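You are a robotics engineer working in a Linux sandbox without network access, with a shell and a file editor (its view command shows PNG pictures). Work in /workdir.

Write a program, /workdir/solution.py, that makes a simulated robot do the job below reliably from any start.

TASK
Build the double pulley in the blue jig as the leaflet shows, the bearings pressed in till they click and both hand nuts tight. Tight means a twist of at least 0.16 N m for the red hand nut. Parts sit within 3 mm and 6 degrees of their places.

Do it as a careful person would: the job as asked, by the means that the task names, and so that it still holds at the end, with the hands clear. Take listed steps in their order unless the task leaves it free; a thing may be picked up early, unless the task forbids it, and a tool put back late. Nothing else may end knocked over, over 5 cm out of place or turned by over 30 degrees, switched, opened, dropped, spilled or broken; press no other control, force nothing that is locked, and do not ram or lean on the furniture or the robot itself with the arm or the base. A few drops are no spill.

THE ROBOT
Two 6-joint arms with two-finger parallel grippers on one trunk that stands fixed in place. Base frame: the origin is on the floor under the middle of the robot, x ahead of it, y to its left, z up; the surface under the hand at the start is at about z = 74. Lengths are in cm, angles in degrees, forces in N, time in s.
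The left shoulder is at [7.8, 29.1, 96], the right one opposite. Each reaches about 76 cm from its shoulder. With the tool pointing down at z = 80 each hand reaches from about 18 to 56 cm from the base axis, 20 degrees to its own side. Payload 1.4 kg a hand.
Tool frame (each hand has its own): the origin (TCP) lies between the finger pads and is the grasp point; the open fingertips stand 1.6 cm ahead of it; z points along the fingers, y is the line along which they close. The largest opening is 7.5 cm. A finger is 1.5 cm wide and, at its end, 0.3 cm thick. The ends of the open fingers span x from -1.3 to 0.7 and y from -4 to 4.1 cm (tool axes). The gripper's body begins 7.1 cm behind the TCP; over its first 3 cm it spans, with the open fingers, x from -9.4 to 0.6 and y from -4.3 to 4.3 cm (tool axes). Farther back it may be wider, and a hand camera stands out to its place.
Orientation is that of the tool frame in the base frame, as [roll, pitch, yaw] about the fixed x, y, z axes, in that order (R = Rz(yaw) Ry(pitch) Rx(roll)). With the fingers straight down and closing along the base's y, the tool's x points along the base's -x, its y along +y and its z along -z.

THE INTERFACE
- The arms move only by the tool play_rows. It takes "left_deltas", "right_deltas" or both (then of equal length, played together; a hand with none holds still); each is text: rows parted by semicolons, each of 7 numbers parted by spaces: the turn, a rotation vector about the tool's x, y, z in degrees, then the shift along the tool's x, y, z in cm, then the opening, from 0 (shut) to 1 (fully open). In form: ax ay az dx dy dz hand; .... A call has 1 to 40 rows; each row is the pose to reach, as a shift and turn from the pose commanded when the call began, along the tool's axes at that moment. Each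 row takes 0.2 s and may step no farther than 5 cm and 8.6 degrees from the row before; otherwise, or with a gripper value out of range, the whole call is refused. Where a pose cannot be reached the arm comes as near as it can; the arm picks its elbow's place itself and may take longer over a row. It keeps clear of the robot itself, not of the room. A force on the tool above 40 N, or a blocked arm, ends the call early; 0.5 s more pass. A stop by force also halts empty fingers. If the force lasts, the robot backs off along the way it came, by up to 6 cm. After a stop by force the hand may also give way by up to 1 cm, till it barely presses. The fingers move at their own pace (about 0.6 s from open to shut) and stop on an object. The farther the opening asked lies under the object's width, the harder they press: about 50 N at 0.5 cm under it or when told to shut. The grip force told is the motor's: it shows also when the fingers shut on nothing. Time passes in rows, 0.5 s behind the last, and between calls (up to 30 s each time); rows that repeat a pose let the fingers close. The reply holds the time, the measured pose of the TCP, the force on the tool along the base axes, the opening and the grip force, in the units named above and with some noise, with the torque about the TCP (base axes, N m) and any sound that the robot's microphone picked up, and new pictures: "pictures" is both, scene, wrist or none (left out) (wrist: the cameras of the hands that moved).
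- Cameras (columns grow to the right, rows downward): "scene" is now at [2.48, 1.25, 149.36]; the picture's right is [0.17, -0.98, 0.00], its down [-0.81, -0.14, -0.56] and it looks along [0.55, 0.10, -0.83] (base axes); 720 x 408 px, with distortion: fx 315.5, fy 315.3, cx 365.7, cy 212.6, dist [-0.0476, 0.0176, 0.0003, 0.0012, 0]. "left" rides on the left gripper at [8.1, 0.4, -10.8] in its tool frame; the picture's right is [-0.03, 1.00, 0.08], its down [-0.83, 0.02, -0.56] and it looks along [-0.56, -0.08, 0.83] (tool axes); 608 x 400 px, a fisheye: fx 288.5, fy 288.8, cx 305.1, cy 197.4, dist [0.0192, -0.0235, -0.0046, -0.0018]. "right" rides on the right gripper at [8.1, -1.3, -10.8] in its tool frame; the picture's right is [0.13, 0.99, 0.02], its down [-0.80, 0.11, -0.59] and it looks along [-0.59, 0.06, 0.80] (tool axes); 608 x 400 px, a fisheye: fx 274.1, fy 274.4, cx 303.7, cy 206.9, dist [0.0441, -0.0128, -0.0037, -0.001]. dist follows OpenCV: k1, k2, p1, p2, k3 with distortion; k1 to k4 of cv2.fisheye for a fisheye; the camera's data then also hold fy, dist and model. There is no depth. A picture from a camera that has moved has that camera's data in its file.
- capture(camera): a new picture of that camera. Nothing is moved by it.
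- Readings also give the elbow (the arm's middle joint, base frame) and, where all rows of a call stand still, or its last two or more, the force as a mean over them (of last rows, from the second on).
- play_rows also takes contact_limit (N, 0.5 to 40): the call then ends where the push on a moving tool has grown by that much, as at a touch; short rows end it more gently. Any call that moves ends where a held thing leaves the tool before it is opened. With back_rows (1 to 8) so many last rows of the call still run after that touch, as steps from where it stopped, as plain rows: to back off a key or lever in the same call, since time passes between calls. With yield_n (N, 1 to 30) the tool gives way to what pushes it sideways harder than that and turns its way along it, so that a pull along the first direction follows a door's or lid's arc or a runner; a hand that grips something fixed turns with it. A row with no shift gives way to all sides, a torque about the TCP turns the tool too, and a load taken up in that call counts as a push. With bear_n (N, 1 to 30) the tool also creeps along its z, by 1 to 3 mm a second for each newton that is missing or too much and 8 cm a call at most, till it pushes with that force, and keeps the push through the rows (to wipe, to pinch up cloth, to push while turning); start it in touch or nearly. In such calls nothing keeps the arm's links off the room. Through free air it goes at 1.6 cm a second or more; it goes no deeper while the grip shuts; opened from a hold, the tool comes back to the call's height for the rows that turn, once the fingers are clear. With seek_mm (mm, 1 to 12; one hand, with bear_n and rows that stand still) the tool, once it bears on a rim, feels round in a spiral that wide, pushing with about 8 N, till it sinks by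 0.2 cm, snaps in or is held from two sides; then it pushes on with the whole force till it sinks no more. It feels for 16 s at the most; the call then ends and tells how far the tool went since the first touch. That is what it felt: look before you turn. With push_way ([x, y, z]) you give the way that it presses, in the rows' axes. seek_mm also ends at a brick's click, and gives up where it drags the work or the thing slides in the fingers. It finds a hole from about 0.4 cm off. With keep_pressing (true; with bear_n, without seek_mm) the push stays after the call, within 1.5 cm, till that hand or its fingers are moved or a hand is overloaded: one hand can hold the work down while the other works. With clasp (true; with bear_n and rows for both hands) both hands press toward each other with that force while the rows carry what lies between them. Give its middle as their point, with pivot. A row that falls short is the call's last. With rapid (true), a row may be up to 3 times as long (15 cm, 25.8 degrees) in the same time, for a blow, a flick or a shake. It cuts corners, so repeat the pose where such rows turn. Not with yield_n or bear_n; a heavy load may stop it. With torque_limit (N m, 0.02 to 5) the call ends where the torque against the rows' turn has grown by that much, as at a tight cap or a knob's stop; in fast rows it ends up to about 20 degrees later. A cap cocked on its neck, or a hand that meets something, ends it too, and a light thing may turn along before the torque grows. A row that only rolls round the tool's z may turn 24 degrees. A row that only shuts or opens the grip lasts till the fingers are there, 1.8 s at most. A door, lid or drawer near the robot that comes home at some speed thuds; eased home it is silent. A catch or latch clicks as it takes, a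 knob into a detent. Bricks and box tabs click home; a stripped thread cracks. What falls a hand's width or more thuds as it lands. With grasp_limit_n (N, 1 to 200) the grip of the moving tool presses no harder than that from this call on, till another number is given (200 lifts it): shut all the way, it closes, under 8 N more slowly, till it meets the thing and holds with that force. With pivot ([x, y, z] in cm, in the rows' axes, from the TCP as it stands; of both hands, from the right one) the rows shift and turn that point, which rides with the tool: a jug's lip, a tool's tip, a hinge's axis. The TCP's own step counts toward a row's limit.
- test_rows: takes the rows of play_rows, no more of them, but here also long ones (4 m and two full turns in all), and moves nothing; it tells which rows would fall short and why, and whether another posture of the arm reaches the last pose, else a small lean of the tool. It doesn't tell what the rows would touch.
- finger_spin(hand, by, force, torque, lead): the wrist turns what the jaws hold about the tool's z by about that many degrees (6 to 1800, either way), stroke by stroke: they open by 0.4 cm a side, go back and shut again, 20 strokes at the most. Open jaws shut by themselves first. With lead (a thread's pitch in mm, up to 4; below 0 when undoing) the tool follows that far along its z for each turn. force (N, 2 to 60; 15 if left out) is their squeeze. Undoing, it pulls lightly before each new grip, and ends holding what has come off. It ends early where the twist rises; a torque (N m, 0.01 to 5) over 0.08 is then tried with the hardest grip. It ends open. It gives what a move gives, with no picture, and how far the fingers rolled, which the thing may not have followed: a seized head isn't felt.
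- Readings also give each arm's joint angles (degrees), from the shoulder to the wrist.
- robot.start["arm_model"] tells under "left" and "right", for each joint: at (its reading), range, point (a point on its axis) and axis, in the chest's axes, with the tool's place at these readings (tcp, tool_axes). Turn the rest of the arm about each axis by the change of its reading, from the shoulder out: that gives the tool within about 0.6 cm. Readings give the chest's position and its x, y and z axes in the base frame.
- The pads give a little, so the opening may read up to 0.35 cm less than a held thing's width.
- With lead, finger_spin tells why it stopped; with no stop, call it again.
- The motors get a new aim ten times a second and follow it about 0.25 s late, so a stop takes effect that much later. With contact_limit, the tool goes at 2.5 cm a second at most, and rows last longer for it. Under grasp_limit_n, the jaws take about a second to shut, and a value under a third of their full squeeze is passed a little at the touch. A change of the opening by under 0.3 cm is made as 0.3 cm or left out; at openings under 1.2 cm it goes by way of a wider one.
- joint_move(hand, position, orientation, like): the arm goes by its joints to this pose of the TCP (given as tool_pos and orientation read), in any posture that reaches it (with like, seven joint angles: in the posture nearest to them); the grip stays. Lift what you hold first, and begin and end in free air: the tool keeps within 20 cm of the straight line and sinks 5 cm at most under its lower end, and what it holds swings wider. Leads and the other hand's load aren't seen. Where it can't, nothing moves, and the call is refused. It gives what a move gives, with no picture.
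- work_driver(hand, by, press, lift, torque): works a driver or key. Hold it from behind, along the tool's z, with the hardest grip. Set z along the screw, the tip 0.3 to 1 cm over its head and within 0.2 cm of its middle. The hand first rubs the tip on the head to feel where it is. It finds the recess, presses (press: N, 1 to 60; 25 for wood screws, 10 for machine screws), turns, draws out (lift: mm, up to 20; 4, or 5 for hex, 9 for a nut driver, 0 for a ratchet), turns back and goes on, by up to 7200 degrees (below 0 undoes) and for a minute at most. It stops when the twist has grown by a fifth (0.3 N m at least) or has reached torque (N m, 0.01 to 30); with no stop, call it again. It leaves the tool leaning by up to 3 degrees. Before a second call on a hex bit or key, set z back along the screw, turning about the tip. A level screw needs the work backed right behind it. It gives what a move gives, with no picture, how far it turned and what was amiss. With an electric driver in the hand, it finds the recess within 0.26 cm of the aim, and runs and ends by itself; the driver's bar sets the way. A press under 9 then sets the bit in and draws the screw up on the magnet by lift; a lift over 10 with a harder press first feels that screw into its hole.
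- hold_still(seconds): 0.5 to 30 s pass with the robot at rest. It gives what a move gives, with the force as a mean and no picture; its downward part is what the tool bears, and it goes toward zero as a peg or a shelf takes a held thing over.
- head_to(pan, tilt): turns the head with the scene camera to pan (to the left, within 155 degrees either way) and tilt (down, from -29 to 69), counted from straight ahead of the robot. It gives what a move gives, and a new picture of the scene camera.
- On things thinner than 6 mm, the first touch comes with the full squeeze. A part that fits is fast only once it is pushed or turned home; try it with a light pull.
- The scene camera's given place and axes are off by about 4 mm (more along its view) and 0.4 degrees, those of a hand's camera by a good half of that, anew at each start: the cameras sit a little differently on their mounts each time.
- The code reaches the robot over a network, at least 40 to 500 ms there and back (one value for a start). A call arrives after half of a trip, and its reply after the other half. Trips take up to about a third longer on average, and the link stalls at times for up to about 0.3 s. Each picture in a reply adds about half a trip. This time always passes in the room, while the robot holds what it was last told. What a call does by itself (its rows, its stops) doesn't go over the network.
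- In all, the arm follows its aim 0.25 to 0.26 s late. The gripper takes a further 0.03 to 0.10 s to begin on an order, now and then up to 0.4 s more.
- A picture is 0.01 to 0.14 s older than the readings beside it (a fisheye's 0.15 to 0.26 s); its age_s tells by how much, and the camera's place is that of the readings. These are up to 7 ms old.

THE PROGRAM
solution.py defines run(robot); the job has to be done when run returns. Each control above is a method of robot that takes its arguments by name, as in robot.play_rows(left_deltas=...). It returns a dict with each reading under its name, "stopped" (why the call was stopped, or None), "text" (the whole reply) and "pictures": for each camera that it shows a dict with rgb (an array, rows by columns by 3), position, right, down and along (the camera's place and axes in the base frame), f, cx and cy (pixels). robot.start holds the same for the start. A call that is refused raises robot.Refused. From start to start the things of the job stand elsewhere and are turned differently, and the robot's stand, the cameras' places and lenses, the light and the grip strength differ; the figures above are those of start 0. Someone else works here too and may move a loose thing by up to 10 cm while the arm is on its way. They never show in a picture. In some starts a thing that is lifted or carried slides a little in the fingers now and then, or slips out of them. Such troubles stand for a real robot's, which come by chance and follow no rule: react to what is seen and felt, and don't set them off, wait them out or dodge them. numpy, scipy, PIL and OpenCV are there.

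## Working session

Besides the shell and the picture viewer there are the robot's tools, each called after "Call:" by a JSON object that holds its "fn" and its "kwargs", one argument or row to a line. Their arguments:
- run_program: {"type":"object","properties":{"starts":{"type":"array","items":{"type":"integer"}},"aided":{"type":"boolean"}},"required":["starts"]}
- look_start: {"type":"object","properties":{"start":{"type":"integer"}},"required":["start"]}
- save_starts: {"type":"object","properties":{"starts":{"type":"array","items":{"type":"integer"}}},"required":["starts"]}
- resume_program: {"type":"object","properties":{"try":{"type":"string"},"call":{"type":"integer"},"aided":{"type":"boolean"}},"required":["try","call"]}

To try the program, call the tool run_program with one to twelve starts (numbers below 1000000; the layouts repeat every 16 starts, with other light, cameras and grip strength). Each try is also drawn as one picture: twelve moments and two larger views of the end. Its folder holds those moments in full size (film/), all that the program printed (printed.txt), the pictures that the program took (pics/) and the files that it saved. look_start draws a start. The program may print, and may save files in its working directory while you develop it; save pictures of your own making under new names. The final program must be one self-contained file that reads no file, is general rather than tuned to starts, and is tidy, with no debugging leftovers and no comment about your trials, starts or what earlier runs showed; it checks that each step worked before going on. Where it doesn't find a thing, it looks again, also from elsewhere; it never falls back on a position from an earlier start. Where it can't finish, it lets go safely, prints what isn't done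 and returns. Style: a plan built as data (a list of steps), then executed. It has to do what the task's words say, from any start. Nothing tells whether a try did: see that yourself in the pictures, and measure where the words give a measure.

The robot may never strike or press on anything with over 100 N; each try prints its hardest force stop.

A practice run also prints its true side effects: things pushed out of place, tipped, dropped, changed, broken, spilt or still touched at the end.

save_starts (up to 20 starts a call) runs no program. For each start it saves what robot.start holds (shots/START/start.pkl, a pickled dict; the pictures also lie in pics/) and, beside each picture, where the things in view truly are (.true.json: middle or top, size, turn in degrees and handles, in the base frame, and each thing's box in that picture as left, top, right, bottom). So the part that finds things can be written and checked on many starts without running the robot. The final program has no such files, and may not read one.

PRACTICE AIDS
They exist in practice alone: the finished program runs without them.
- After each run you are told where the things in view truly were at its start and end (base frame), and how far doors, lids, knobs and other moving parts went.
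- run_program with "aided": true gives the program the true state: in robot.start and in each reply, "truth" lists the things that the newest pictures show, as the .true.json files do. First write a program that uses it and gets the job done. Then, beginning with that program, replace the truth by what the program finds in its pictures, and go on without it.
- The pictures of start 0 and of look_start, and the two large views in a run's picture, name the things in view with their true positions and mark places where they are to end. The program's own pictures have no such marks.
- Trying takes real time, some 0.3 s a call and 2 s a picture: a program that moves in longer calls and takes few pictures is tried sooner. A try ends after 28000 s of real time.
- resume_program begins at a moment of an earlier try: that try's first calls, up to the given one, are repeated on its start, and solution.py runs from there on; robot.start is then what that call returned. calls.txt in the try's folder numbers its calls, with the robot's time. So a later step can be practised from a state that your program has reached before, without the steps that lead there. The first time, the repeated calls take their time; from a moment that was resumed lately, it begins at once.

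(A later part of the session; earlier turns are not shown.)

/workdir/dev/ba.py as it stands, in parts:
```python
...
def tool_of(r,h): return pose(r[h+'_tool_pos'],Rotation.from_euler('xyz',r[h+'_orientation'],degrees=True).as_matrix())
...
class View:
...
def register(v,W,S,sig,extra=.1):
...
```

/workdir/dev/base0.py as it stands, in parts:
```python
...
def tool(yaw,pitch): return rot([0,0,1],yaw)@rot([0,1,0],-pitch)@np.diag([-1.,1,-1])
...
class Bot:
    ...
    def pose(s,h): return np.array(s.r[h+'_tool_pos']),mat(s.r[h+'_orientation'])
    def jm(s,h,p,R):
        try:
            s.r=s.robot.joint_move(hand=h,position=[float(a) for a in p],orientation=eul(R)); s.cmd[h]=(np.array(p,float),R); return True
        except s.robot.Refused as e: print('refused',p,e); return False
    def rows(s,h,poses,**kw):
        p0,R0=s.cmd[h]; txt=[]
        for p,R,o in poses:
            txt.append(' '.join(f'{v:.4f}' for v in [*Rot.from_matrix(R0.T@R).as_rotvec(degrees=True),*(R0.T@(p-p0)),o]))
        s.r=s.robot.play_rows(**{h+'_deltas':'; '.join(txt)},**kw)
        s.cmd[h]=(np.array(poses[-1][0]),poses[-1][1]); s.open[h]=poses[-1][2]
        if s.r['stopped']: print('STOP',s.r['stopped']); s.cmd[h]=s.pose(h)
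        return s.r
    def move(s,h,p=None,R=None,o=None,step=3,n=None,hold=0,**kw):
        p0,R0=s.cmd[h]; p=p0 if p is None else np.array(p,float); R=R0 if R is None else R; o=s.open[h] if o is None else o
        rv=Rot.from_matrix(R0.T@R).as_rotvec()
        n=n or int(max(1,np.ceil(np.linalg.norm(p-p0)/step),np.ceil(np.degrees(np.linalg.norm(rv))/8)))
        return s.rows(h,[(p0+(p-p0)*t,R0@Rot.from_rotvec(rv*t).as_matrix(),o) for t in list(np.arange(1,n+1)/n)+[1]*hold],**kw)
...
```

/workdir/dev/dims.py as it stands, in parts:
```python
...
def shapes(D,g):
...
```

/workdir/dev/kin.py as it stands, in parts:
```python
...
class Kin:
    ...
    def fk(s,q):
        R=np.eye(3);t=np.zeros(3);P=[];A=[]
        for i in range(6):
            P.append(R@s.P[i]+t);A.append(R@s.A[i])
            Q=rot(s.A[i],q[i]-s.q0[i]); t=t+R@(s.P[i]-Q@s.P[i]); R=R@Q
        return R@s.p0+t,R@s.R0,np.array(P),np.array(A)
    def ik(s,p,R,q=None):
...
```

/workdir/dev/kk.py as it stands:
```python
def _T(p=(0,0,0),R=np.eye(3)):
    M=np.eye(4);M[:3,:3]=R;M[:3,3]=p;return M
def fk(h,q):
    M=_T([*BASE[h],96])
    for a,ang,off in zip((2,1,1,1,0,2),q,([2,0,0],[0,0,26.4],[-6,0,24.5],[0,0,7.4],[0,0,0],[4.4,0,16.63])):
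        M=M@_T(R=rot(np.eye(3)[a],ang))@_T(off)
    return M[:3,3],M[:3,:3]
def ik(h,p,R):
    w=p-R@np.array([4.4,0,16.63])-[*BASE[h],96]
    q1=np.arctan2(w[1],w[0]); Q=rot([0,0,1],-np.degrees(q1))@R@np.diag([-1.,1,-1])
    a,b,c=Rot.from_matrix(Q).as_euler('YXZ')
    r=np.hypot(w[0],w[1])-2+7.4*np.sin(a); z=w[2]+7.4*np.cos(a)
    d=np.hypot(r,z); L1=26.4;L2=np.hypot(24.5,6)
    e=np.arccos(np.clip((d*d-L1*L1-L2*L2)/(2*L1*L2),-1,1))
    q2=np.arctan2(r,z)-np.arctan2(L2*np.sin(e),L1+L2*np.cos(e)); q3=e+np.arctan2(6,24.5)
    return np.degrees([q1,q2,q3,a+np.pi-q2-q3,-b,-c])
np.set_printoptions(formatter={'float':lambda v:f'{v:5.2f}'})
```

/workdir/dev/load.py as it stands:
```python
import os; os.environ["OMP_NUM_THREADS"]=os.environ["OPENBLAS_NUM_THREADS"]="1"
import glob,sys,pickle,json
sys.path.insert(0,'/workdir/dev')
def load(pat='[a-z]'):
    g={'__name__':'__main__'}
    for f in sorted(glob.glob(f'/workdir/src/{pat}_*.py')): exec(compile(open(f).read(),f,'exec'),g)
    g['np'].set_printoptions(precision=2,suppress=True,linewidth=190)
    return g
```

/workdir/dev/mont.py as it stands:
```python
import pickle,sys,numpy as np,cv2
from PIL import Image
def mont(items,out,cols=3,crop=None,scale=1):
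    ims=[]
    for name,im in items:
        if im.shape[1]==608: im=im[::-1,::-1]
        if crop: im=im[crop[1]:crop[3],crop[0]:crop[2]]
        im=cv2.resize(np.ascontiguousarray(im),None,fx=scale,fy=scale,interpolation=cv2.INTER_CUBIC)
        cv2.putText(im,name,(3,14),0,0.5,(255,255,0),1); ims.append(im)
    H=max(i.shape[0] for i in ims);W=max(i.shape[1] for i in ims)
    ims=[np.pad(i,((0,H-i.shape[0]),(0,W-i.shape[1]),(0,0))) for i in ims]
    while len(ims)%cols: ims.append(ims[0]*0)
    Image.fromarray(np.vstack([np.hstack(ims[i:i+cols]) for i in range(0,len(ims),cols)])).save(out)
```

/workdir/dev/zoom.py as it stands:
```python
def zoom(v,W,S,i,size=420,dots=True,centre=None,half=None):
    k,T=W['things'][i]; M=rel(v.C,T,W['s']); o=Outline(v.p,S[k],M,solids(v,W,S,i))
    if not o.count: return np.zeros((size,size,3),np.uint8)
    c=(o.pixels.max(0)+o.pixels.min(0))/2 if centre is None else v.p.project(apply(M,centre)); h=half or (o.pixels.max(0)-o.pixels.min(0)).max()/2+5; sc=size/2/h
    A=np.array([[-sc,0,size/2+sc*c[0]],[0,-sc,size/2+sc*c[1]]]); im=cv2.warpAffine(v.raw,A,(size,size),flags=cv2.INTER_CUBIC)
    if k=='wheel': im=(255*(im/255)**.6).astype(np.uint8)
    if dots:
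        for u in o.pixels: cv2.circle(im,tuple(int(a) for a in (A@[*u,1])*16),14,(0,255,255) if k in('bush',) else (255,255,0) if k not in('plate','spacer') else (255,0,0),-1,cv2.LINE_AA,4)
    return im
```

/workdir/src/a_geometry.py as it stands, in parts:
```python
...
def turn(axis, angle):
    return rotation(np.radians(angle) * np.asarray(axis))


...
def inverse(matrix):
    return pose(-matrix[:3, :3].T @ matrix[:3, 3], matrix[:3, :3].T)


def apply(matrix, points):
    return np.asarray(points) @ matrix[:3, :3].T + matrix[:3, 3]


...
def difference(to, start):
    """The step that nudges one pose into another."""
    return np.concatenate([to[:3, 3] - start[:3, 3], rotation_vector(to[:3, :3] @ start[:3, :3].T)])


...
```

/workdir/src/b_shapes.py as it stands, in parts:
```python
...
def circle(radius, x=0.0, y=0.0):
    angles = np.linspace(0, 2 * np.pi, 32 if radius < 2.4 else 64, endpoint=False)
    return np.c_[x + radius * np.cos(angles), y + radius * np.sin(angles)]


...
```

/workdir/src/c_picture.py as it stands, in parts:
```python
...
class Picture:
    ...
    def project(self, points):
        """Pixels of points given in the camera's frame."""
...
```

```bash
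cd /workdir && cat > dev/arm5.py <<'EOF'
exec(open('/workdir/dev/ba.py').read())
from kin import Kin
np.set_printoptions(precision=2,suppress=True,linewidth=190,formatter={'float':lambda v:f'{v:5.2f}'})
D,W,C=pickle.load(open('dev/ba2.pkl','rb')); S=shapes(D,g)
L7=pickle.load(open('runs/007_start6/log.pkl','rb'))
st=pickle.load(open('shots/6/start.pkl','rb'))
h='left';k=Kin(st['arm_model'][h],np.array(st['chest position']));E=None;e0=None
for n,r,c in L7:
    if n!='small': continue
    v=View(n,r); T=tool_of(r,h)
    if E is None: register(v,W,S,[.6]*3+[.045]*3,.03)
    else: v.C=E@v.C
    register(v,W,S,[.1]*3+[.004]*3,.005); register(v,W,S,[.1]*3+[.004]*3,.005)
    if E is None: E=v.C@inverse(v.p.reported)
    q=np.array(r[h+'_joint angles'])[k.idx]; q,_=k.ik(T[:3,3],T[:3,:3],q); p,R,P,A=k.fk(q)
    e=difference(v.C,v.p.reported); et=difference(v.C@v.K,T)
    if e0 is None: e0=e; et0=et; q0=q
    J=np.vstack([np.cross(A,v.p.reported[:3,3]-P).T,A.T]); Pq=np.eye(6)*np.radians(.2)**2; N=np.diag([.01]*3+[.0004]*3)**2
    dq=np.degrees(Pq@J.T@np.linalg.solve(J@Pq@J.T+N,e-e0))
    print('q',q-q0,'dq',dq,'tcp',turn(Z,30)@(et-et0)[:3],np.degrees((et-et0)[3:]))
print(v.seen)
EOF
python3 dev/arm5.py
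```

```text
q [ 0.00  0.00  0.00  0.00  0.00  0.00] dq [ 0.00  0.00  0.00  0.00  0.00  0.00] tcp [ 0.00  0.00  0.00] [ 0.00  0.00  0.00]
q [ 0.17  0.06 -0.22  0.25 -0.01 -0.03] dq [ 0.05  0.04 -0.13  0.15  0.03  0.02] tcp [-0.00 -0.03  0.02] [ 0.05  0.05 -0.02]
q [ 0.24  0.43 -1.13  0.59 -0.02 -0.06] dq [ 0.04  0.10 -0.24  0.23  0.01  0.03] tcp [ 0.02 -0.04  0.02] [ 0.05  0.07 -0.01]
q [ 0.21  0.77 -1.73  0.86  0.01  0.01] dq [ 0.06  0.06 -0.18  0.18  0.01  0.02] tcp [ 0.01 -0.05  0.02] [ 0.04  0.05 -0.03]
q [ 0.22  0.81 -1.84  0.93 -0.02 -0.08] dq [ 0.05  0.02 -0.10  0.09  0.01  0.02] tcp [ 0.01 -0.05  0.02] [ 0.01  0.01 -0.03]
q [ 0.22  1.22 -2.67  1.46  0.01  0.02] dq [ 0.06  0.02 -0.15  0.17  0.04  0.03] tcp [ 0.00 -0.05  0.04] [ 0.05  0.03 -0.02]
q [ 0.15  1.40 -3.05  1.65 -0.02 -0.05] dq [ 0.12  0.07 -0.24  0.26  0.03  0.06] tcp [ 0.00 -0.10  0.04] [ 0.07  0.08 -0.05]
q [ 0.15  1.29 -2.89  1.50 -0.01 -0.05] dq [ 0.12  0.07 -0.21  0.23  0.04  0.07] tcp [-0.00 -0.10  0.03] [ 0.07  0.07 -0.05]
q [ 0.20  1.33 -2.90  1.57 -0.03 -0.10] dq [ 0.08  0.06 -0.18  0.22  0.03  0.05] tcp [-0.01 -0.06  0.02] [ 0.07  0.08 -0.02]
q [ 0.18  1.33 -2.24  1.41 -0.06 -0.11] dq [ 0.07  0.05 -0.12  0.13  0.01  0.03] tcp [-0.01 -0.06  0.01] [ 0.04  0.06 -0.04]
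q [ 0.21  1.41 -1.97  1.36 -0.06 -0.08] dq [ 0.06  0.01 -0.01  0.07 -0.00  0.02] tcp [-0.04 -0.05 -0.00] [ 0.03  0.07 -0.04]
q [ 0.21  1.13 -1.42  1.19 -0.06 -0.07] dq [ 0.12  0.04 -0.08  0.09  0.07  0.09] tcp [-0.02 -0.08  0.00] [ 0.06  0.03 -0.01]
q [ 0.19  0.95 -0.94  0.99 -0.04 -0.00] dq [ 0.08  0.10 -0.17  0.19  0.03  0.03] tcp [-0.02 -0.05 -0.01] [ 0.08  0.10 -0.04]
q [-0.05  0.76 -0.46  0.59 -0.15 -0.04] dq [ 0.17  0.05 -0.11  0.15  0.02  0.05] tcp [-0.03 -0.14  0.01] [ 0.06  0.08 -0.12]
q [ 0.02  0.75 -0.45  0.61 -0.06 -0.07] dq [ 0.25  0.07 -0.15  0.18  0.03  0.06] tcp [-0.02 -0.20  0.01] [ 0.06  0.08 -0.18]
q [-0.10  0.78 -0.57  0.68 -0.06 -0.08] dq [ 0.33  0.11 -0.19  0.18  0.02  0.07] tcp [-0.02 -0.27 -0.01] [ 0.06  0.09 -0.25]
q [-0.11  0.64 -0.42  0.57 -0.06 -0.09] dq [ 0.35  0.14 -0.24  0.23  0.03  0.08] tcp [-0.01 -0.29 -0.01] [ 0.08  0.11 -0.27]
q [-0.15  0.65 -0.41  0.56 -0.10 -0.23] dq [ 0.38  0.07 -0.15  0.17  0.04  0.13] tcp [-0.02 -0.31  0.00] [ 0.05  0.08 -0.24]
q [-0.20  0.68 -0.41  0.62 -0.09 -0.18] dq [ 0.38  0.08 -0.17  0.19  0.04  0.13] tcp [-0.02 -0.31  0.01] [ 0.06  0.09 -0.24]
q [-0.20  0.68 -0.41  0.62 -0.09 -0.18] dq [ 0.38  0.08 -0.16  0.18  0.04  0.13] tcp [-0.02 -0.31  0.01] [ 0.06  0.08 -0.25]
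q [-0.14  0.60 -0.35  0.54 -0.07 -0.12] dq [ 0.31  0.07 -0.15  0.17  0.04  0.10] tcp [-0.02 -0.26  0.01] [ 0.06  0.08 -0.21]
q [-0.13  0.59 -0.29  0.49 -0.07 -0.12] dq [ 0.31  0.07 -0.15  0.17  0.03  0.10] tcp [-0.02 -0.26  0.01] [ 0.06  0.08 -0.21]
q [ 0.05  0.70 -0.41  0.51 -0.07 -0.13] dq [ 0.19  0.09 -0.18  0.19  0.01  0.05] tcp [-0.02 -0.15  0.00] [ 0.05  0.10 -0.14]
q [ 0.09  0.70 -0.42  0.52 -0.06 -0.09] dq [ 0.11  0.03 -0.10  0.13  0.02  0.04] tcp [-0.02 -0.09  0.02] [ 0.05  0.05 -0.07]
q [ 0.13  0.56 -0.37  0.51 -0.05 -0.06] dq [ 0.05  0.10 -0.19  0.18  0.00  0.02] tcp [-0.00 -0.04  0.00] [ 0.05  0.08 -0.02]
q [-0.02  0.69 -0.64  0.65 -0.03 -0.01] dq [ 0.10  0.03 -0.11  0.14  0.03  0.03] tcp [-0.01 -0.08  0.03] [ 0.04  0.04 -0.06]
q [ 0.04  0.63 -0.65  0.71 -0.04 -0.05] dq [ 0.10  0.01 -0.04  0.08  0.04  0.05] tcp [-0.02 -0.07  0.01] [ 0.04  0.03 -0.04]
q [ 0.12  0.59 -0.65  0.76 -0.02  0.03] dq [ 0.09  0.10 -0.18  0.19  0.00  0.03] tcp [-0.01 -0.08 -0.00] [ 0.06  0.10 -0.06]
q [ 0.12  0.51 -0.72  1.10 -0.03  0.03] dq [ 0.09  0.08 -0.12  0.14  0.01  0.04] tcp [-0.02 -0.07 -0.01] [ 0.06  0.09 -0.05]
q [ 0.02  0.52 -0.86  1.34 -0.03  0.03] dq [ 0.09  0.07 -0.19  0.20  0.01  0.03] tcp [-0.01 -0.06  0.03] [ 0.05  0.08 -0.05]
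q [ 0.15  0.18 -1.01  1.43 -0.01  0.06] dq [ 0.10  0.05 -0.11  0.15  0.04  0.06] tcp [-0.02 -0.07  0.00] [ 0.07  0.07 -0.03]
q [ 0.15  0.17 -0.92  1.35 -0.01  0.05] dq [ 0.09  0.06 -0.14  0.18  0.04  0.05] tcp [-0.02 -0.07  0.02] [ 0.07  0.06 -0.03]
q [ 0.15  0.21 -0.96  1.35 -0.01  0.06] dq [ 0.09  0.05 -0.14  0.18  0.04  0.05] tcp [-0.02 -0.07  0.02] [ 0.07  0.07 -0.03]
q [ 0.14  0.29 -1.08  1.39 -0.01  0.05] dq [ 0.10  0.06 -0.15  0.19  0.03  0.05] tcp [-0.02 -0.07  0.02] [ 0.07  0.08 -0.04]
q [ 0.17  0.27 -1.08  1.31  0.00  0.08] dq [ 0.07  0.05 -0.19  0.18  0.03  0.04] tcp [ 0.01 -0.05  0.04] [ 0.04  0.03 -0.02]
q [ 0.17  0.25 -1.03  1.18  0.01  0.07] dq [ 0.07  0.08 -0.24  0.22  0.02  0.04] tcp [ 0.02 -0.06  0.04] [ 0.04  0.05 -0.02]
q [ 0.15  0.21 -0.93  1.02  0.00  0.05] dq [ 0.08  0.05 -0.20  0.21  0.03  0.05] tcp [ 0.01 -0.07  0.04] [ 0.04  0.05 -0.03]
{10: (np.float64(0.7258797049903145), np.float64(0.3670599171449211), 81), 12: (np.float64(0.7690780636547677), np.float64(0.2987901479846722), 79), 7: (np.float64(0.8403556840281398), np.float64(1.4809358930210323), 138), 13: (np.float64(0.6410594633304637), np.float64(2.093660241367564), 449), 9: (np.float64(0.8833244381303201), np.float64(0.3756826902944704), 61), 8: (np.float64(0.9403065100330116), np.float64(0.39531310187816254), 62), 2: (np.float64(0.5986394597838871), np.float64(0.9009602725763467), 133)}
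```

```bash
cd /workdir
cat > dev/ba4.py <<'EOF'
exec(open('/workdir/dev/ba.py').read()); exec(open('/workdir/dev/zoom.py').read())
D,W,C=pickle.load(open('dev/ba2.pkl','rb'))
L=pickle.load(open('runs/007_start6/log.pkl','rb'))
V=[View(n,r) for n,r,c in pickle.load(open('runs/006_start6/log.pkl','rb'))+L if not n.startswith(('fing','other','small'))]
for v,c in zip(V,C): v.C=c[2]
S=shapes(D,g)
T=W['things'][13][1]
d=[np.linalg.norm(v.C[:3,3]+v.C[:3,2]*14-T[:3,3]) for v in V]
o=np.argsort(d)[:6]; print([(V[i].name,d[i]) for i in o])
mont([(V[i].name,zoom(V[i],W,S,13,size=520,centre=[a*7,0,2],half=70,dots=a>0)) for i in o[:3] for a in (1,-1)],'dev/v0.png',cols=3)
EOF
python3 dev/ba4.py
```

```text
[('jig_2', np.float64(6.023098204856981)), ('jig_1', np.float64(6.16157463684781)), ('bearing9_2', np.float64(10.067848427365206)), ('jig_0', np.float64(10.873175787802326)), ('bearing9_0', np.float64(12.52288167886249)), ('rand', np.float64(12.70342383622074))]
```

View /workdir/dev/v0.png

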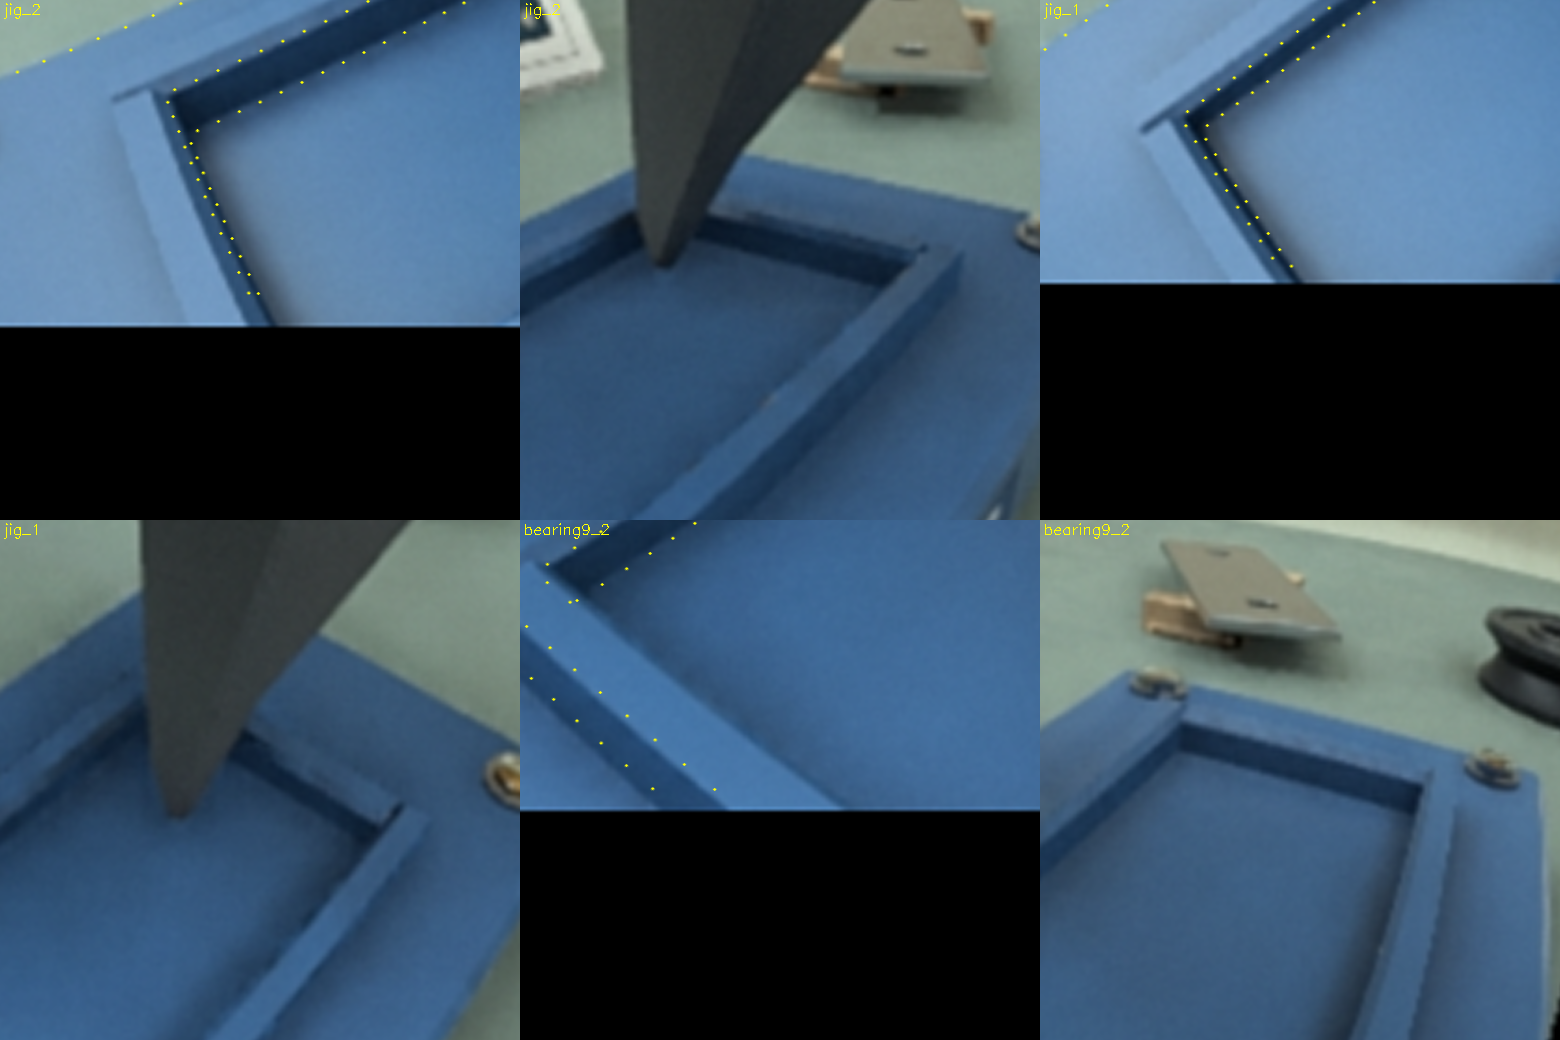

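```bash
cd /workdir && python3 - <<'EOF'
import pickle
D,W,C=pickle.load(open('dev/ba2.pkl','rb'))
print({k:round(float(v),3) for k,v in D.items()})
L7=pickle.load(open('runs/007_start6/log.pkl','rb'))
for n,r,c in L7[:5]:
    for k,v in r['pictures'].items(): print(n,k,{a:b for a,b in v.items() if a!='rgb'})
print(L7[1][1].keys()); print(L7[1][1]['truth'][0]); print(L7[1][1]['truth'][13:])
EOF
```

```text
{'jL': 22.977, 'jW': 9.941, 'jH': 1.825, 'jb': 0.05, 'rL': 14.365, 'rW': 4.765, 'rT': 0.386, 'rH': 0.617, 'sx': 10.207, 'sy': 3.696, 'sr': 0.625, 'sh': 0.24, 'pL': 13.894, 'pW': 4.273, 'pc': 0.688, 'stx': 4.614, 'sr1': 0.453, 'sr2': 0.48, 'sr3': 0.397, 'sz1': 5.08, 'piy': 1.296, 'pir': 0.272, 'piz': 2.045, 'gT': 1.394, 'gW': 4.182, 'gb': 0.038, 'gr': 0.352, 'gy': 1.295, 'gH': 4.13, 'cL': 13.922, 'cW': 4.355, 'cr': 0.54, 'cx': 4.589, 'bR': 1.279, 'bz': 0.669, 'br': 0.832, 'bH': 2.085, 'bi': 0.497, 'bb': -0.003, 'wR': 3.499, 'wH': 2.061, 'wi': 1.374, 'wz': 0.065, 'wR2': 3.5, 'eR': 1.3, 'eH': 0.968, 'er1': 1.159, 'er2': 0.697, 'aR': 0.959, 'aH': 0.903, 'ai': 0.511, 'ab': 0.051, 'nR': 1.752, 'nw': 0.291, 'nw2': 0.026, 'nH': 2.233, 'nz': 1.121, 'nr': 1.104, 'ni': 0.525, 'nb': 0.082}
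scene-22 scene {'position': array([  1.86,  -2.6 , 149.09]), 'right': array([-0.373 , -0.9278,  0.    ]), 'down': array([-0.7865,  0.3162, -0.5305]), 'along': array([ 0.4922, -0.1979, -0.8477]), 'f': 321.7, 'cx': 354.8, 'cy': 209.9, 'fy': 321.5, 'dist': array([-0.0308,  0.0064, -0.0014,  0.0002,  0.    ]), 'model': 'radial', 'age_s': 0.018}
scene0 scene {'position': array([2.3600e+00, 1.0000e-02, 1.4909e+02]), 'right': array([ 0.0014, -1.    ,  0.    ]), 'down': array([-0.8477, -0.0012, -0.5305]), 'along': array([ 5.305e-01,  7.000e-04, -8.477e-01]), 'f': 321.7, 'cx': 354.8, 'cy': 209.9, 'fy': 321.5, 'dist': array([-0.0308,  0.0064, -0.0014,  0.0002,  0.    ]), 'model': 'radial', 'age_s': 0.038}
scene22 scene {'position': array([  1.86,   2.6 , 149.09]), 'right': array([ 0.3739, -0.9275,  0.    ]), 'down': array([-0.7862, -0.317 , -0.5305]), 'along': array([ 0.492 ,  0.1983, -0.8477]), 'f': 321.7, 'cx': 354.8, 'cy': 209.9, 'fy': 321.5, 'dist': array([-0.0308,  0.0064, -0.0014,  0.0002,  0.    ]), 'model': 'radial', 'age_s': 0.028}
fing1 left {'position': array([35.18, 48.7 , 93.63]), 'right': array([-0.3777,  0.9254, -0.0314]), 'down': array([0.7492, 0.3254, 0.5769]), 'along': array([ 0.5441,  0.1943, -0.8162]), 'f': 270.4, 'cx': 322.2, 'cy': 191.5, 'fy': 270.6, 'dist': array([ 0.0364, -0.0151, -0.008 , -0.0009]), 'model': 'fisheye', 'age_s': 0.189}
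fing0.75 left {'position': array([35.17, 48.69, 93.68]), 'right': array([-0.3769,  0.9257, -0.0316]), 'down': array([0.7505, 0.3252, 0.5753]), 'along': array([ 0.5428,  0.1931, -0.8174]), 'f': 270.4, 'cx': 322.2, 'cy': 191.5, 'fy': 270.6, 'dist': array([ 0.0364, -0.0151, -0.008 , -0.0009]), 'model': 'fisheye', 'age_s': 0.165}
dict_keys(['stopped', 'text', 'clock', 'left_tool_pos', 'left_orientation', 'left_wrist_force', 'left_moment', 'left_opening', 'left_grasp_force', 'left_joint angles', 'left_elbow', 'right_tool_pos', 'right_orientation', 'right_wrist_force', 'right_moment', 'right_opening', 'right_grasp_force', 'right_joint angles', 'right_elbow', 'chest position', 'chest axes', 'head pan, tilt', 'truth', 'pictures'])
{'name': 'studded side plate', 'centre': [54.4, 37.4, 76.4], 'size': [13.6, 4.3, 6.3], 'yaw': -11.0, 'tilt': 0, 'foot_top_z': [73.3, 79.5]}
[{'name': 'yellow weight plate', 'centre': [31.6, 85.9, 76.9], 'size': [5.8, 5.8, 0.8], 'yaw': 1.0, 'tilt': 90, 'foot_top_z': [73.7, 80.2]}, {'name': 'red weight plate', 'centre': [31.5, 90.3, 78.8], 'size': [9.6, 9.6, 1.1], 'yaw': 1.0, 'tilt': 90, 'foot_top_z': [73.4, 84.2]}]
```

```bash
cd /workdir && cat > dev/fing1.py <<'EOF'
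exec(open('/workdir/dev/ba.py').read())
L=pickle.load(open('runs/007_start6/log.pkl','rb'))
ims=[]
for n,r,c in L:
    if n not in('fing1','fing0.5','fing0'): continue
    v=View(n,r)
    if len(ims) in (4,) and v.h=='left' : continue
    for side in ((1,-1) if n=='fing1' else (1,)):
        pts=[np.c_[np.full(len(FINGER_FRONT),.65),side*(FINGER_FRONT[:,0]+v.op/2),FINGER_FRONT[:,1]],np.c_[FINGER_PAD[:,0],side*(v.op/2+(1.62-FINGER_PAD[:,1])*.04),FINGER_PAD[:,1]]]
        c=v.p.project(apply(v.K,[0,side*v.op/2,0])); size=400; sc=5
        A=np.array([[-sc,0,size/2+sc*c[0]],[0,-sc,size/2+sc*c[1]]]); im=cv2.warpAffine(v.raw,A,(size,size),flags=cv2.INTER_CUBIC); im=(255*(im/255)**.7).astype(np.uint8)
        for P,col in zip(pts,((255,255,0),(255,0,0))):
            for a,b in zip(P,np.roll(P,-1,0)):
                for t in np.linspace(0,1,int(np.linalg.norm(a-b)*5)+2): cv2.circle(im,tuple(int(x) for x in (A@[*v.p.project(apply(v.K,a+(b-a)*t)),1])*16),14,col,-1,cv2.LINE_AA,4)
        ims.append((v.h+n,im))
mont(ims[:8],'dev/v0.png',cols=4)
EOF
python3 dev/fing1.py
```

```text
(no output)
```

View /workdir/dev/v0.png

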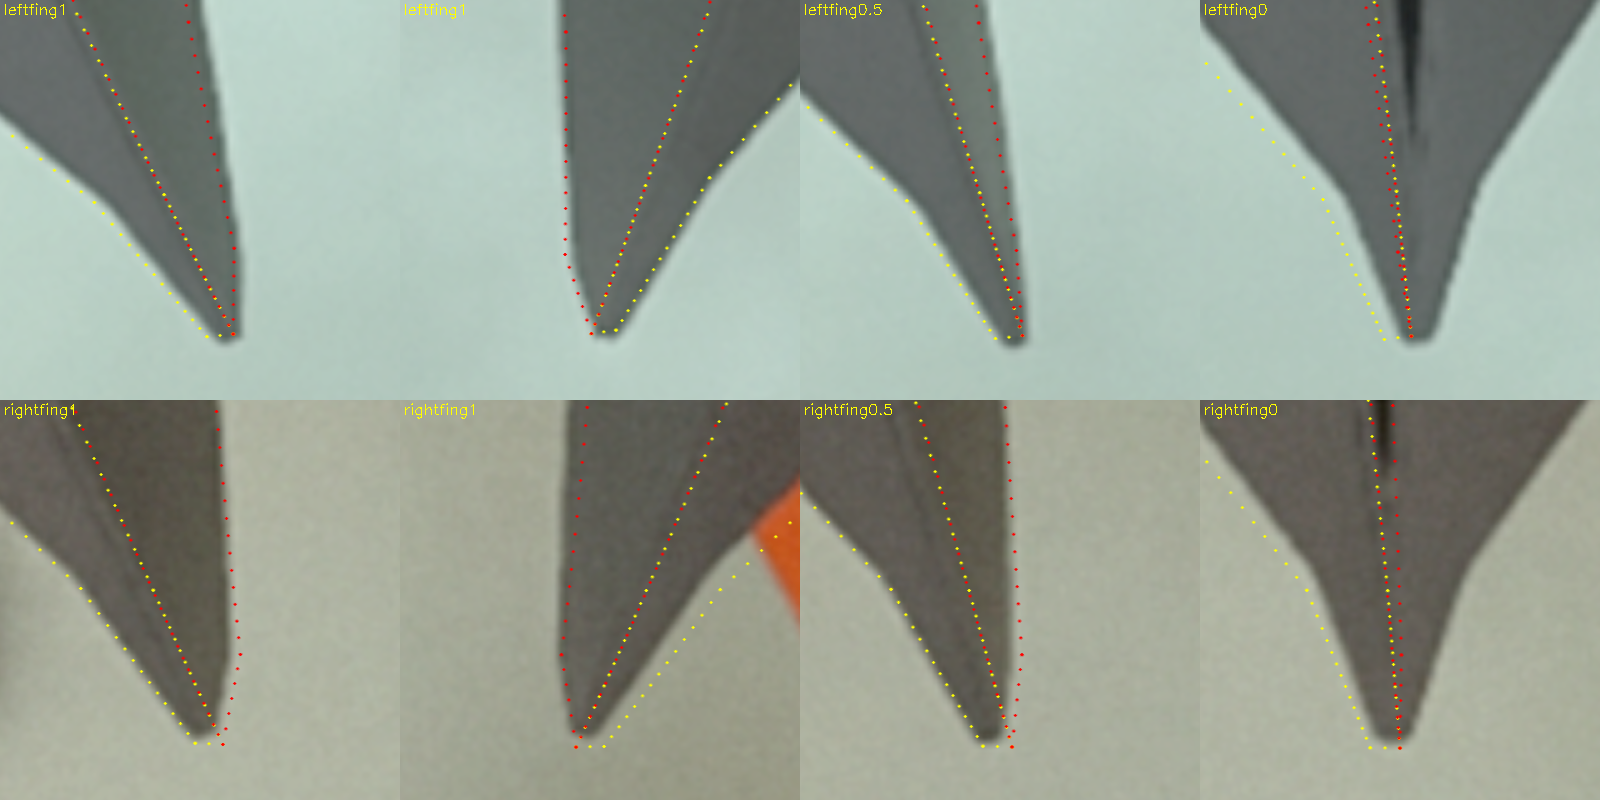

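```bash
cd /workdir && cat > dev/e5.py <<'EOF'
def run(robot):
    b=Bot(robot); data=[]
    rng=np.random.default_rng(0)
    B=np.array([.22,.5,.5,.38,.1,.27])
    for h,sg in (('right',-1),('left',1)):
      P=np.array([56,30*sg,86.]); R=tool(0,22)
      b.jm(h,P+[-8,0,6],R); b.move(h,P)
      for mode in range(3):
        for k in range(24):
            q0=ik(h,*b.pose(h)); p0=b.pose(h)[0]
            d=rng.normal(size=3)*[.1,.3,.8][k%3]-.2*(p0-P)
            q1=ik(h,p0+d,R); dq=q1-q0; lead=B*np.sign(dq)
            if mode==0: path=[q0+lead+dq*t for t in np.linspace(0,1,6)]+[q1+lead]*2+[q1]
            if mode==1: path=[q0+(lead+dq)*(1-(1-t)**2) for t in np.linspace(0,1,13)]+[q1+lead]*1+[q1]
            if mode==2: path=[q0+(lead+dq)*(1-(1-t)**2) for t in np.linspace(0,1,30)]+[q1+lead]*1+[q1]
            b.rows(h,[(*fk(h,q),1) for q in path]); q2=ik(h,*b.pose(h))
            data.append((h,mode,q0,q1,q2,b.pose(h)[0]-p0-d))
      b.move(h,P+[-10,0,10])
    pickle.dump(data,open('data.pkl','wb'))
EOF
cat dev/base0.py dev/kk.py dev/e5.py > solution.py
```

```text
(no output)
```

Call:
{"fn": "run_program", "kwargs": {
  "starts": [6,22,3],
  "aided": true
}}

```text
start 6: the program ran to its end; ended at 673 s after 150 calls; force stops 0; side effects: none; picture: runs/009_start6/film.png
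truly, at the start (base frame, cm): studded side plate middle [54.4, 37.4, 76.4], turned -11.0 degrees; orange cable guard middle [33.5, 27.5, 75.3], turned -29.0 degrees; drilled side plate middle [51.9, -21.8, 74.6], turned -65.0 degrees; brass bush middle [46.6, 24.8, 74.3], turned -55.0 degrees; black pulley wheel middle [37.9, 35.9, 74.3], turned -4.0 degrees; white spacer middle [45.1, 19.1, 73.7], turned 48.0 degrees; brass bush middle [31.6, 13.5, 74.3], turned 45.0 degrees; black pulley wheel middle [39.2, -21.2, 74.3], turned 107.0 degrees; white spacer middle [36.8, -9.8, 73.7], turned -110.0 degrees; ball bearing middle [53.0, 8.4, 73.7], turned -149.0 degrees; red hand nut middle [32.4, -31.1, 74.4], turned -173.0 degrees; ball bearing middle [30.9, 8.7, 73.7], turned -105.0 degrees; red hand nut middle [33.0, 0.2, 74.4], turned 67.0 degrees; plate rest middle [52.2, -22.1, 73.8], turned -92.0 degrees
truly, at the end (base frame, cm): studded side plate middle [54.4, 37.4, 76.4], turned -11.0 degrees; orange cable guard middle [33.5, 27.5, 75.3], turned -29.0 degrees; drilled side plate middle [51.9, -21.8, 74.6], turned -65.0 degrees; brass bush middle [46.6, 24.8, 74.3], turned -55.0 degrees; black pulley wheel middle [37.9, 35.9, 74.3], turned -4.0 degrees; white spacer middle [45.1, 19.1, 73.7], turned 48.0 degrees; brass bush middle [31.6, 13.5, 74.3], turned 45.0 degrees; black pulley wheel middle [39.2, -21.2, 74.3], turned 107.0 degrees; white spacer middle [36.8, -9.8, 73.7], turned -110.0 degrees; ball bearing middle [53.0, 8.4, 73.7], turned -149.0 degrees; red hand nut middle [32.4, -31.1, 74.4], turned -173.0 degrees; ball bearing middle [30.9, 8.7, 73.7], turned -105.0 degrees; red hand nut middle [33.0, 0.2, 74.4], turned 67.0 degrees; plate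 rest middle [52.2, -22.1, 73.8], turned -92.0 degrees; leaflet middle [72.0, 3.9, 86.0], turned -99.0 degrees

start 22: the program ran to its end; ended at 650 s after 150 calls; force stops 0; side effects: none; picture: runs/009_start22/film.png
truly, at the start (base frame, cm): studded side plate middle [54.4, 37.3, 76.4], turned -11.0 degrees; orange cable guard middle [33.5, 27.4, 75.3], turned -29.0 degrees; drilled side plate middle [51.9, -21.8, 74.6], turned -65.0 degrees; brass bush middle [46.6, 24.7, 74.3], turned -55.0 degrees; black pulley wheel middle [37.9, 35.9, 74.3], turned -4.0 degrees; white spacer middle [45.1, 19.1, 73.7], turned 48.0 degrees; brass bush middle [31.6, 13.5, 74.3], turned 45.0 degrees; black pulley wheel middle [39.2, -21.2, 74.3], turned 107.0 degrees; white spacer middle [36.7, -9.8, 73.7], turned -110.0 degrees; ball bearing middle [53.0, 8.3, 73.7], turned -149.0 degrees; red hand nut middle [32.4, -31.2, 74.4], turned -173.0 degrees; ball bearing middle [30.9, 8.6, 73.7], turned -105.0 degrees; red hand nut middle [33.0, 0.2, 74.4], turned 67.0 degrees; plate rest middle [52.2, -22.2, 73.8], turned -92.0 degrees
truly, at the end (base frame, cm): studded side plate middle [54.4, 37.3, 76.4], turned -11.0 degrees; orange cable guard middle [33.5, 27.4, 75.3], turned -29.0 degrees; drilled side plate middle [51.9, -21.8, 74.6], turned -65.0 degrees; brass bush middle [46.6, 24.7, 74.3], turned -55.0 degrees; black pulley wheel middle [37.9, 35.9, 74.3], turned -4.0 degrees; white spacer middle [45.1, 19.1, 73.7], turned 48.0 degrees; brass bush middle [31.6, 13.5, 74.3], turned 45.0 degrees; black pulley wheel middle [39.2, -21.2, 74.3], turned 107.0 degrees; white spacer middle [36.7, -9.8, 73.7], turned -110.0 degrees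; ball bearing middle [53.0, 8.3, 73.7], turned -149.0 degrees; red hand nut middle [32.4, -31.2, 74.4], turned -173.0 degrees; ball bearing middle [30.9, 8.6, 73.7], turned -105.0 degrees; red hand nut middle [33.0, 0.2, 74.4], turned 67.0 degrees; plate rest middle [52.2, -22.2, 73.8], turned -92.0 degrees; leaflet middle [72.0, 3.9, 86.0], turned -99.0 degrees

start 3: the program ran to its end; ended at 664 s after 150 calls; force stops 0; side effects: none; picture: runs/009_start3/film.png
truly, at the start (base frame, cm): studded side plate middle [65.0, -10.1, 77.8], turned -63.0 degrees; orange cable guard middle [36.4, 13.8, 76.7], turned -152.0 degrees; drilled side plate middle [64.2, -33.1, 76.0], turned 95.0 degrees; brass bush middle [50.3, 13.5, 75.7], turned 149.0 degrees; black pulley wheel middle [53.3, -27.6, 75.7], turned 138.0 degrees; white spacer middle [38.5, 0.4, 75.1], turned -28.0 degrees; brass bush middle [47.0, 8.6, 75.7], turned 109.0 degrees; black pulley wheel middle [49.2, -36.7, 75.7], turned 53.0 degrees; white spacer middle [35.8, -20.0, 75.1], turned -123.0 degrees; ball bearing middle [33.7, 23.0, 75.1], turned -160.0 degrees; red hand nut middle [46.5, 22.5, 75.8], turned -73.0 degrees; ball bearing middle [44.4, -8.5, 75.1], turned 109.0 degrees; red hand nut middle [39.4, -24.6, 75.8], turned 55.0 degrees
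truly, at the end (base frame, cm): studded side plate middle [65.0, -10.1, 77.8], turned -63.0 degrees; orange cable guard middle [36.4, 13.8, 76.7], turned -152.0 degrees; drilled side plate middle [64.2, -33.1, 76.0], turned 95.0 degrees; brass bush middle [50.3, 13.5, 75.7], turned 149.0 degrees; black pulley wheel middle [53.3, -27.6, 75.7], turned 138.0 degrees; white spacer middle [38.5, 0.4, 75.1], turned -28.0 degrees; brass bush middle [47.0, 8.6, 75.7], turned 109.0 degrees; black pulley wheel middle [49.2, -36.7, 75.7], turned 53.0 degrees; white spacer middle [35.8, -20.0, 75.1], turned -123.0 degrees; ball bearing middle [33.7, 23.0, 75.1], turned -160.0 degrees; red hand nut middle [46.5, 22.5, 75.8], turned -73.0 degrees; ball bearing middle [44.4, -8.5, 75.1], turned 109.0 degrees; red hand nut middle [39.4, -24.6, 75.8], turned 55.0 degrees; plate rest middle [63.7, -33.5, 75.2], turned -76.0 degrees; leaflet middle [82.3, -15.9, 88.7], turned -93.0 degrees
```

```bash
cd /workdir && cat > dev/fr1.py <<'EOF'
import pickle,numpy as np
np.set_printoptions(linewidth=200,formatter={'float':lambda v:f'{v:5.2f}'})
for s in (6,22,3):
    D=pickle.load(open(f'runs/009_start{s}/data.pkl','rb'))
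    for h in('right','left'):
        for m in range(3):
            d=[x for x in D if x[0]==h and x[1]==m]
            e=np.array([(x[4]-x[3])*np.sign(x[3]-x[2]) for x in d]); p=np.array([x[5] for x in d])
            print(s,h[0],m,'mean',e.mean(0),'sd',e.std(0),'xyz',np.sqrt((p**2).mean(0)))
EOF
python3 dev/fr1.py
```

```text
6 r 0 mean [-0.07 -0.03  0.09  0.05 -0.11 -0.04] sd [ 0.10  0.16  0.20  0.21  0.10  0.11] xyz [ 0.07  0.08  0.18]
6 r 1 mean [-0.02 -0.03  0.12  0.01 -0.11 -0.01] sd [ 0.06  0.20  0.26  0.23  0.12  0.09] xyz [ 0.09  0.06  0.18]
6 r 2 mean [ 0.00  0.04  0.21  0.10 -0.11  0.00] sd [ 0.08  0.18  0.24  0.24  0.16  0.13] xyz [ 0.08  0.06  0.15]
6 l 0 mean [-0.07  0.05  0.09  0.05 -0.15 -0.00] sd [ 0.11  0.15  0.26  0.19  0.15  0.09] xyz [ 0.09  0.06  0.17]
6 l 1 mean [-0.04 -0.04  0.08  0.01 -0.10 -0.02] sd [ 0.10  0.20  0.23  0.19  0.12  0.13] xyz [ 0.09  0.08  0.14]
6 l 2 mean [-0.05 -0.01  0.10 -0.01 -0.14 -0.02] sd [ 0.10  0.23  0.19  0.17  0.17  0.14] xyz [ 0.10  0.06  0.17]
22 r 0 mean [-0.03 -0.05  0.13  0.09 -0.08  0.01] sd [ 0.07  0.19  0.27  0.19  0.15  0.15] xyz [ 0.11  0.07  0.21]
22 r 1 mean [-0.03  0.03  0.11  0.03 -0.11  0.01] sd [ 0.11  0.20  0.21  0.18  0.15  0.10] xyz [ 0.09  0.08  0.18]
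22 r 2 mean [-0.06 -0.02  0.09  0.04 -0.13 -0.02] sd [ 0.06  0.18  0.31  0.24  0.16  0.08] xyz [ 0.08  0.05  0.14]
22 l 0 mean [-0.05 -0.01  0.16  0.14 -0.11  0.00] sd [ 0.10  0.25  0.32  0.24  0.12  0.10] xyz [ 0.10  0.08  0.19]
22 l 1 mean [-0.05 -0.04  0.12  0.05 -0.09 -0.03] sd [ 0.07  0.19  0.25  0.23  0.12  0.10] xyz [ 0.09  0.06  0.17]
22 l 2 mean [-0.05  0.03  0.06  0.06 -0.10 -0.04] sd [ 0.10  0.16  0.30  0.25  0.15  0.14] xyz [ 0.07  0.07  0.15]
3 r 0 mean [-0.06 -0.02  0.13  0.01 -0.11 -0.05] sd [ 0.09  0.18  0.23  0.24  0.15  0.11] xyz [ 0.10  0.07  0.18]
3 r 1 mean [-0.07 -0.01  0.12  0.03 -0.11 -0.03] sd [ 0.07  0.15  0.20  0.20  0.14  0.10] xyz [ 0.09  0.07  0.18]
3 r 2 mean [-0.06 -0.07  0.07  0.04 -0.16 -0.03] sd [ 0.08  0.21  0.23  0.15  0.13  0.13] xyz [ 0.10  0.06  0.23]
3 l 0 mean [-0.05  0.04  0.17  0.10 -0.14 -0.06] sd [ 0.09  0.19  0.25  0.20  0.15  0.11] xyz [ 0.09  0.07  0.16]
3 l 1 mean [-0.03 -0.01  0.14  0.09 -0.12 -0.07] sd [ 0.07  0.20  0.27  0.19  0.15  0.10] xyz [ 0.10  0.04  0.18]
3 l 2 mean [-0.01 -0.05  0.09  0.03 -0.13 -0.02] sd [ 0.08  0.18  0.20  0.18  0.15  0.12] xyz [ 0.09  0.07  0.19]
```

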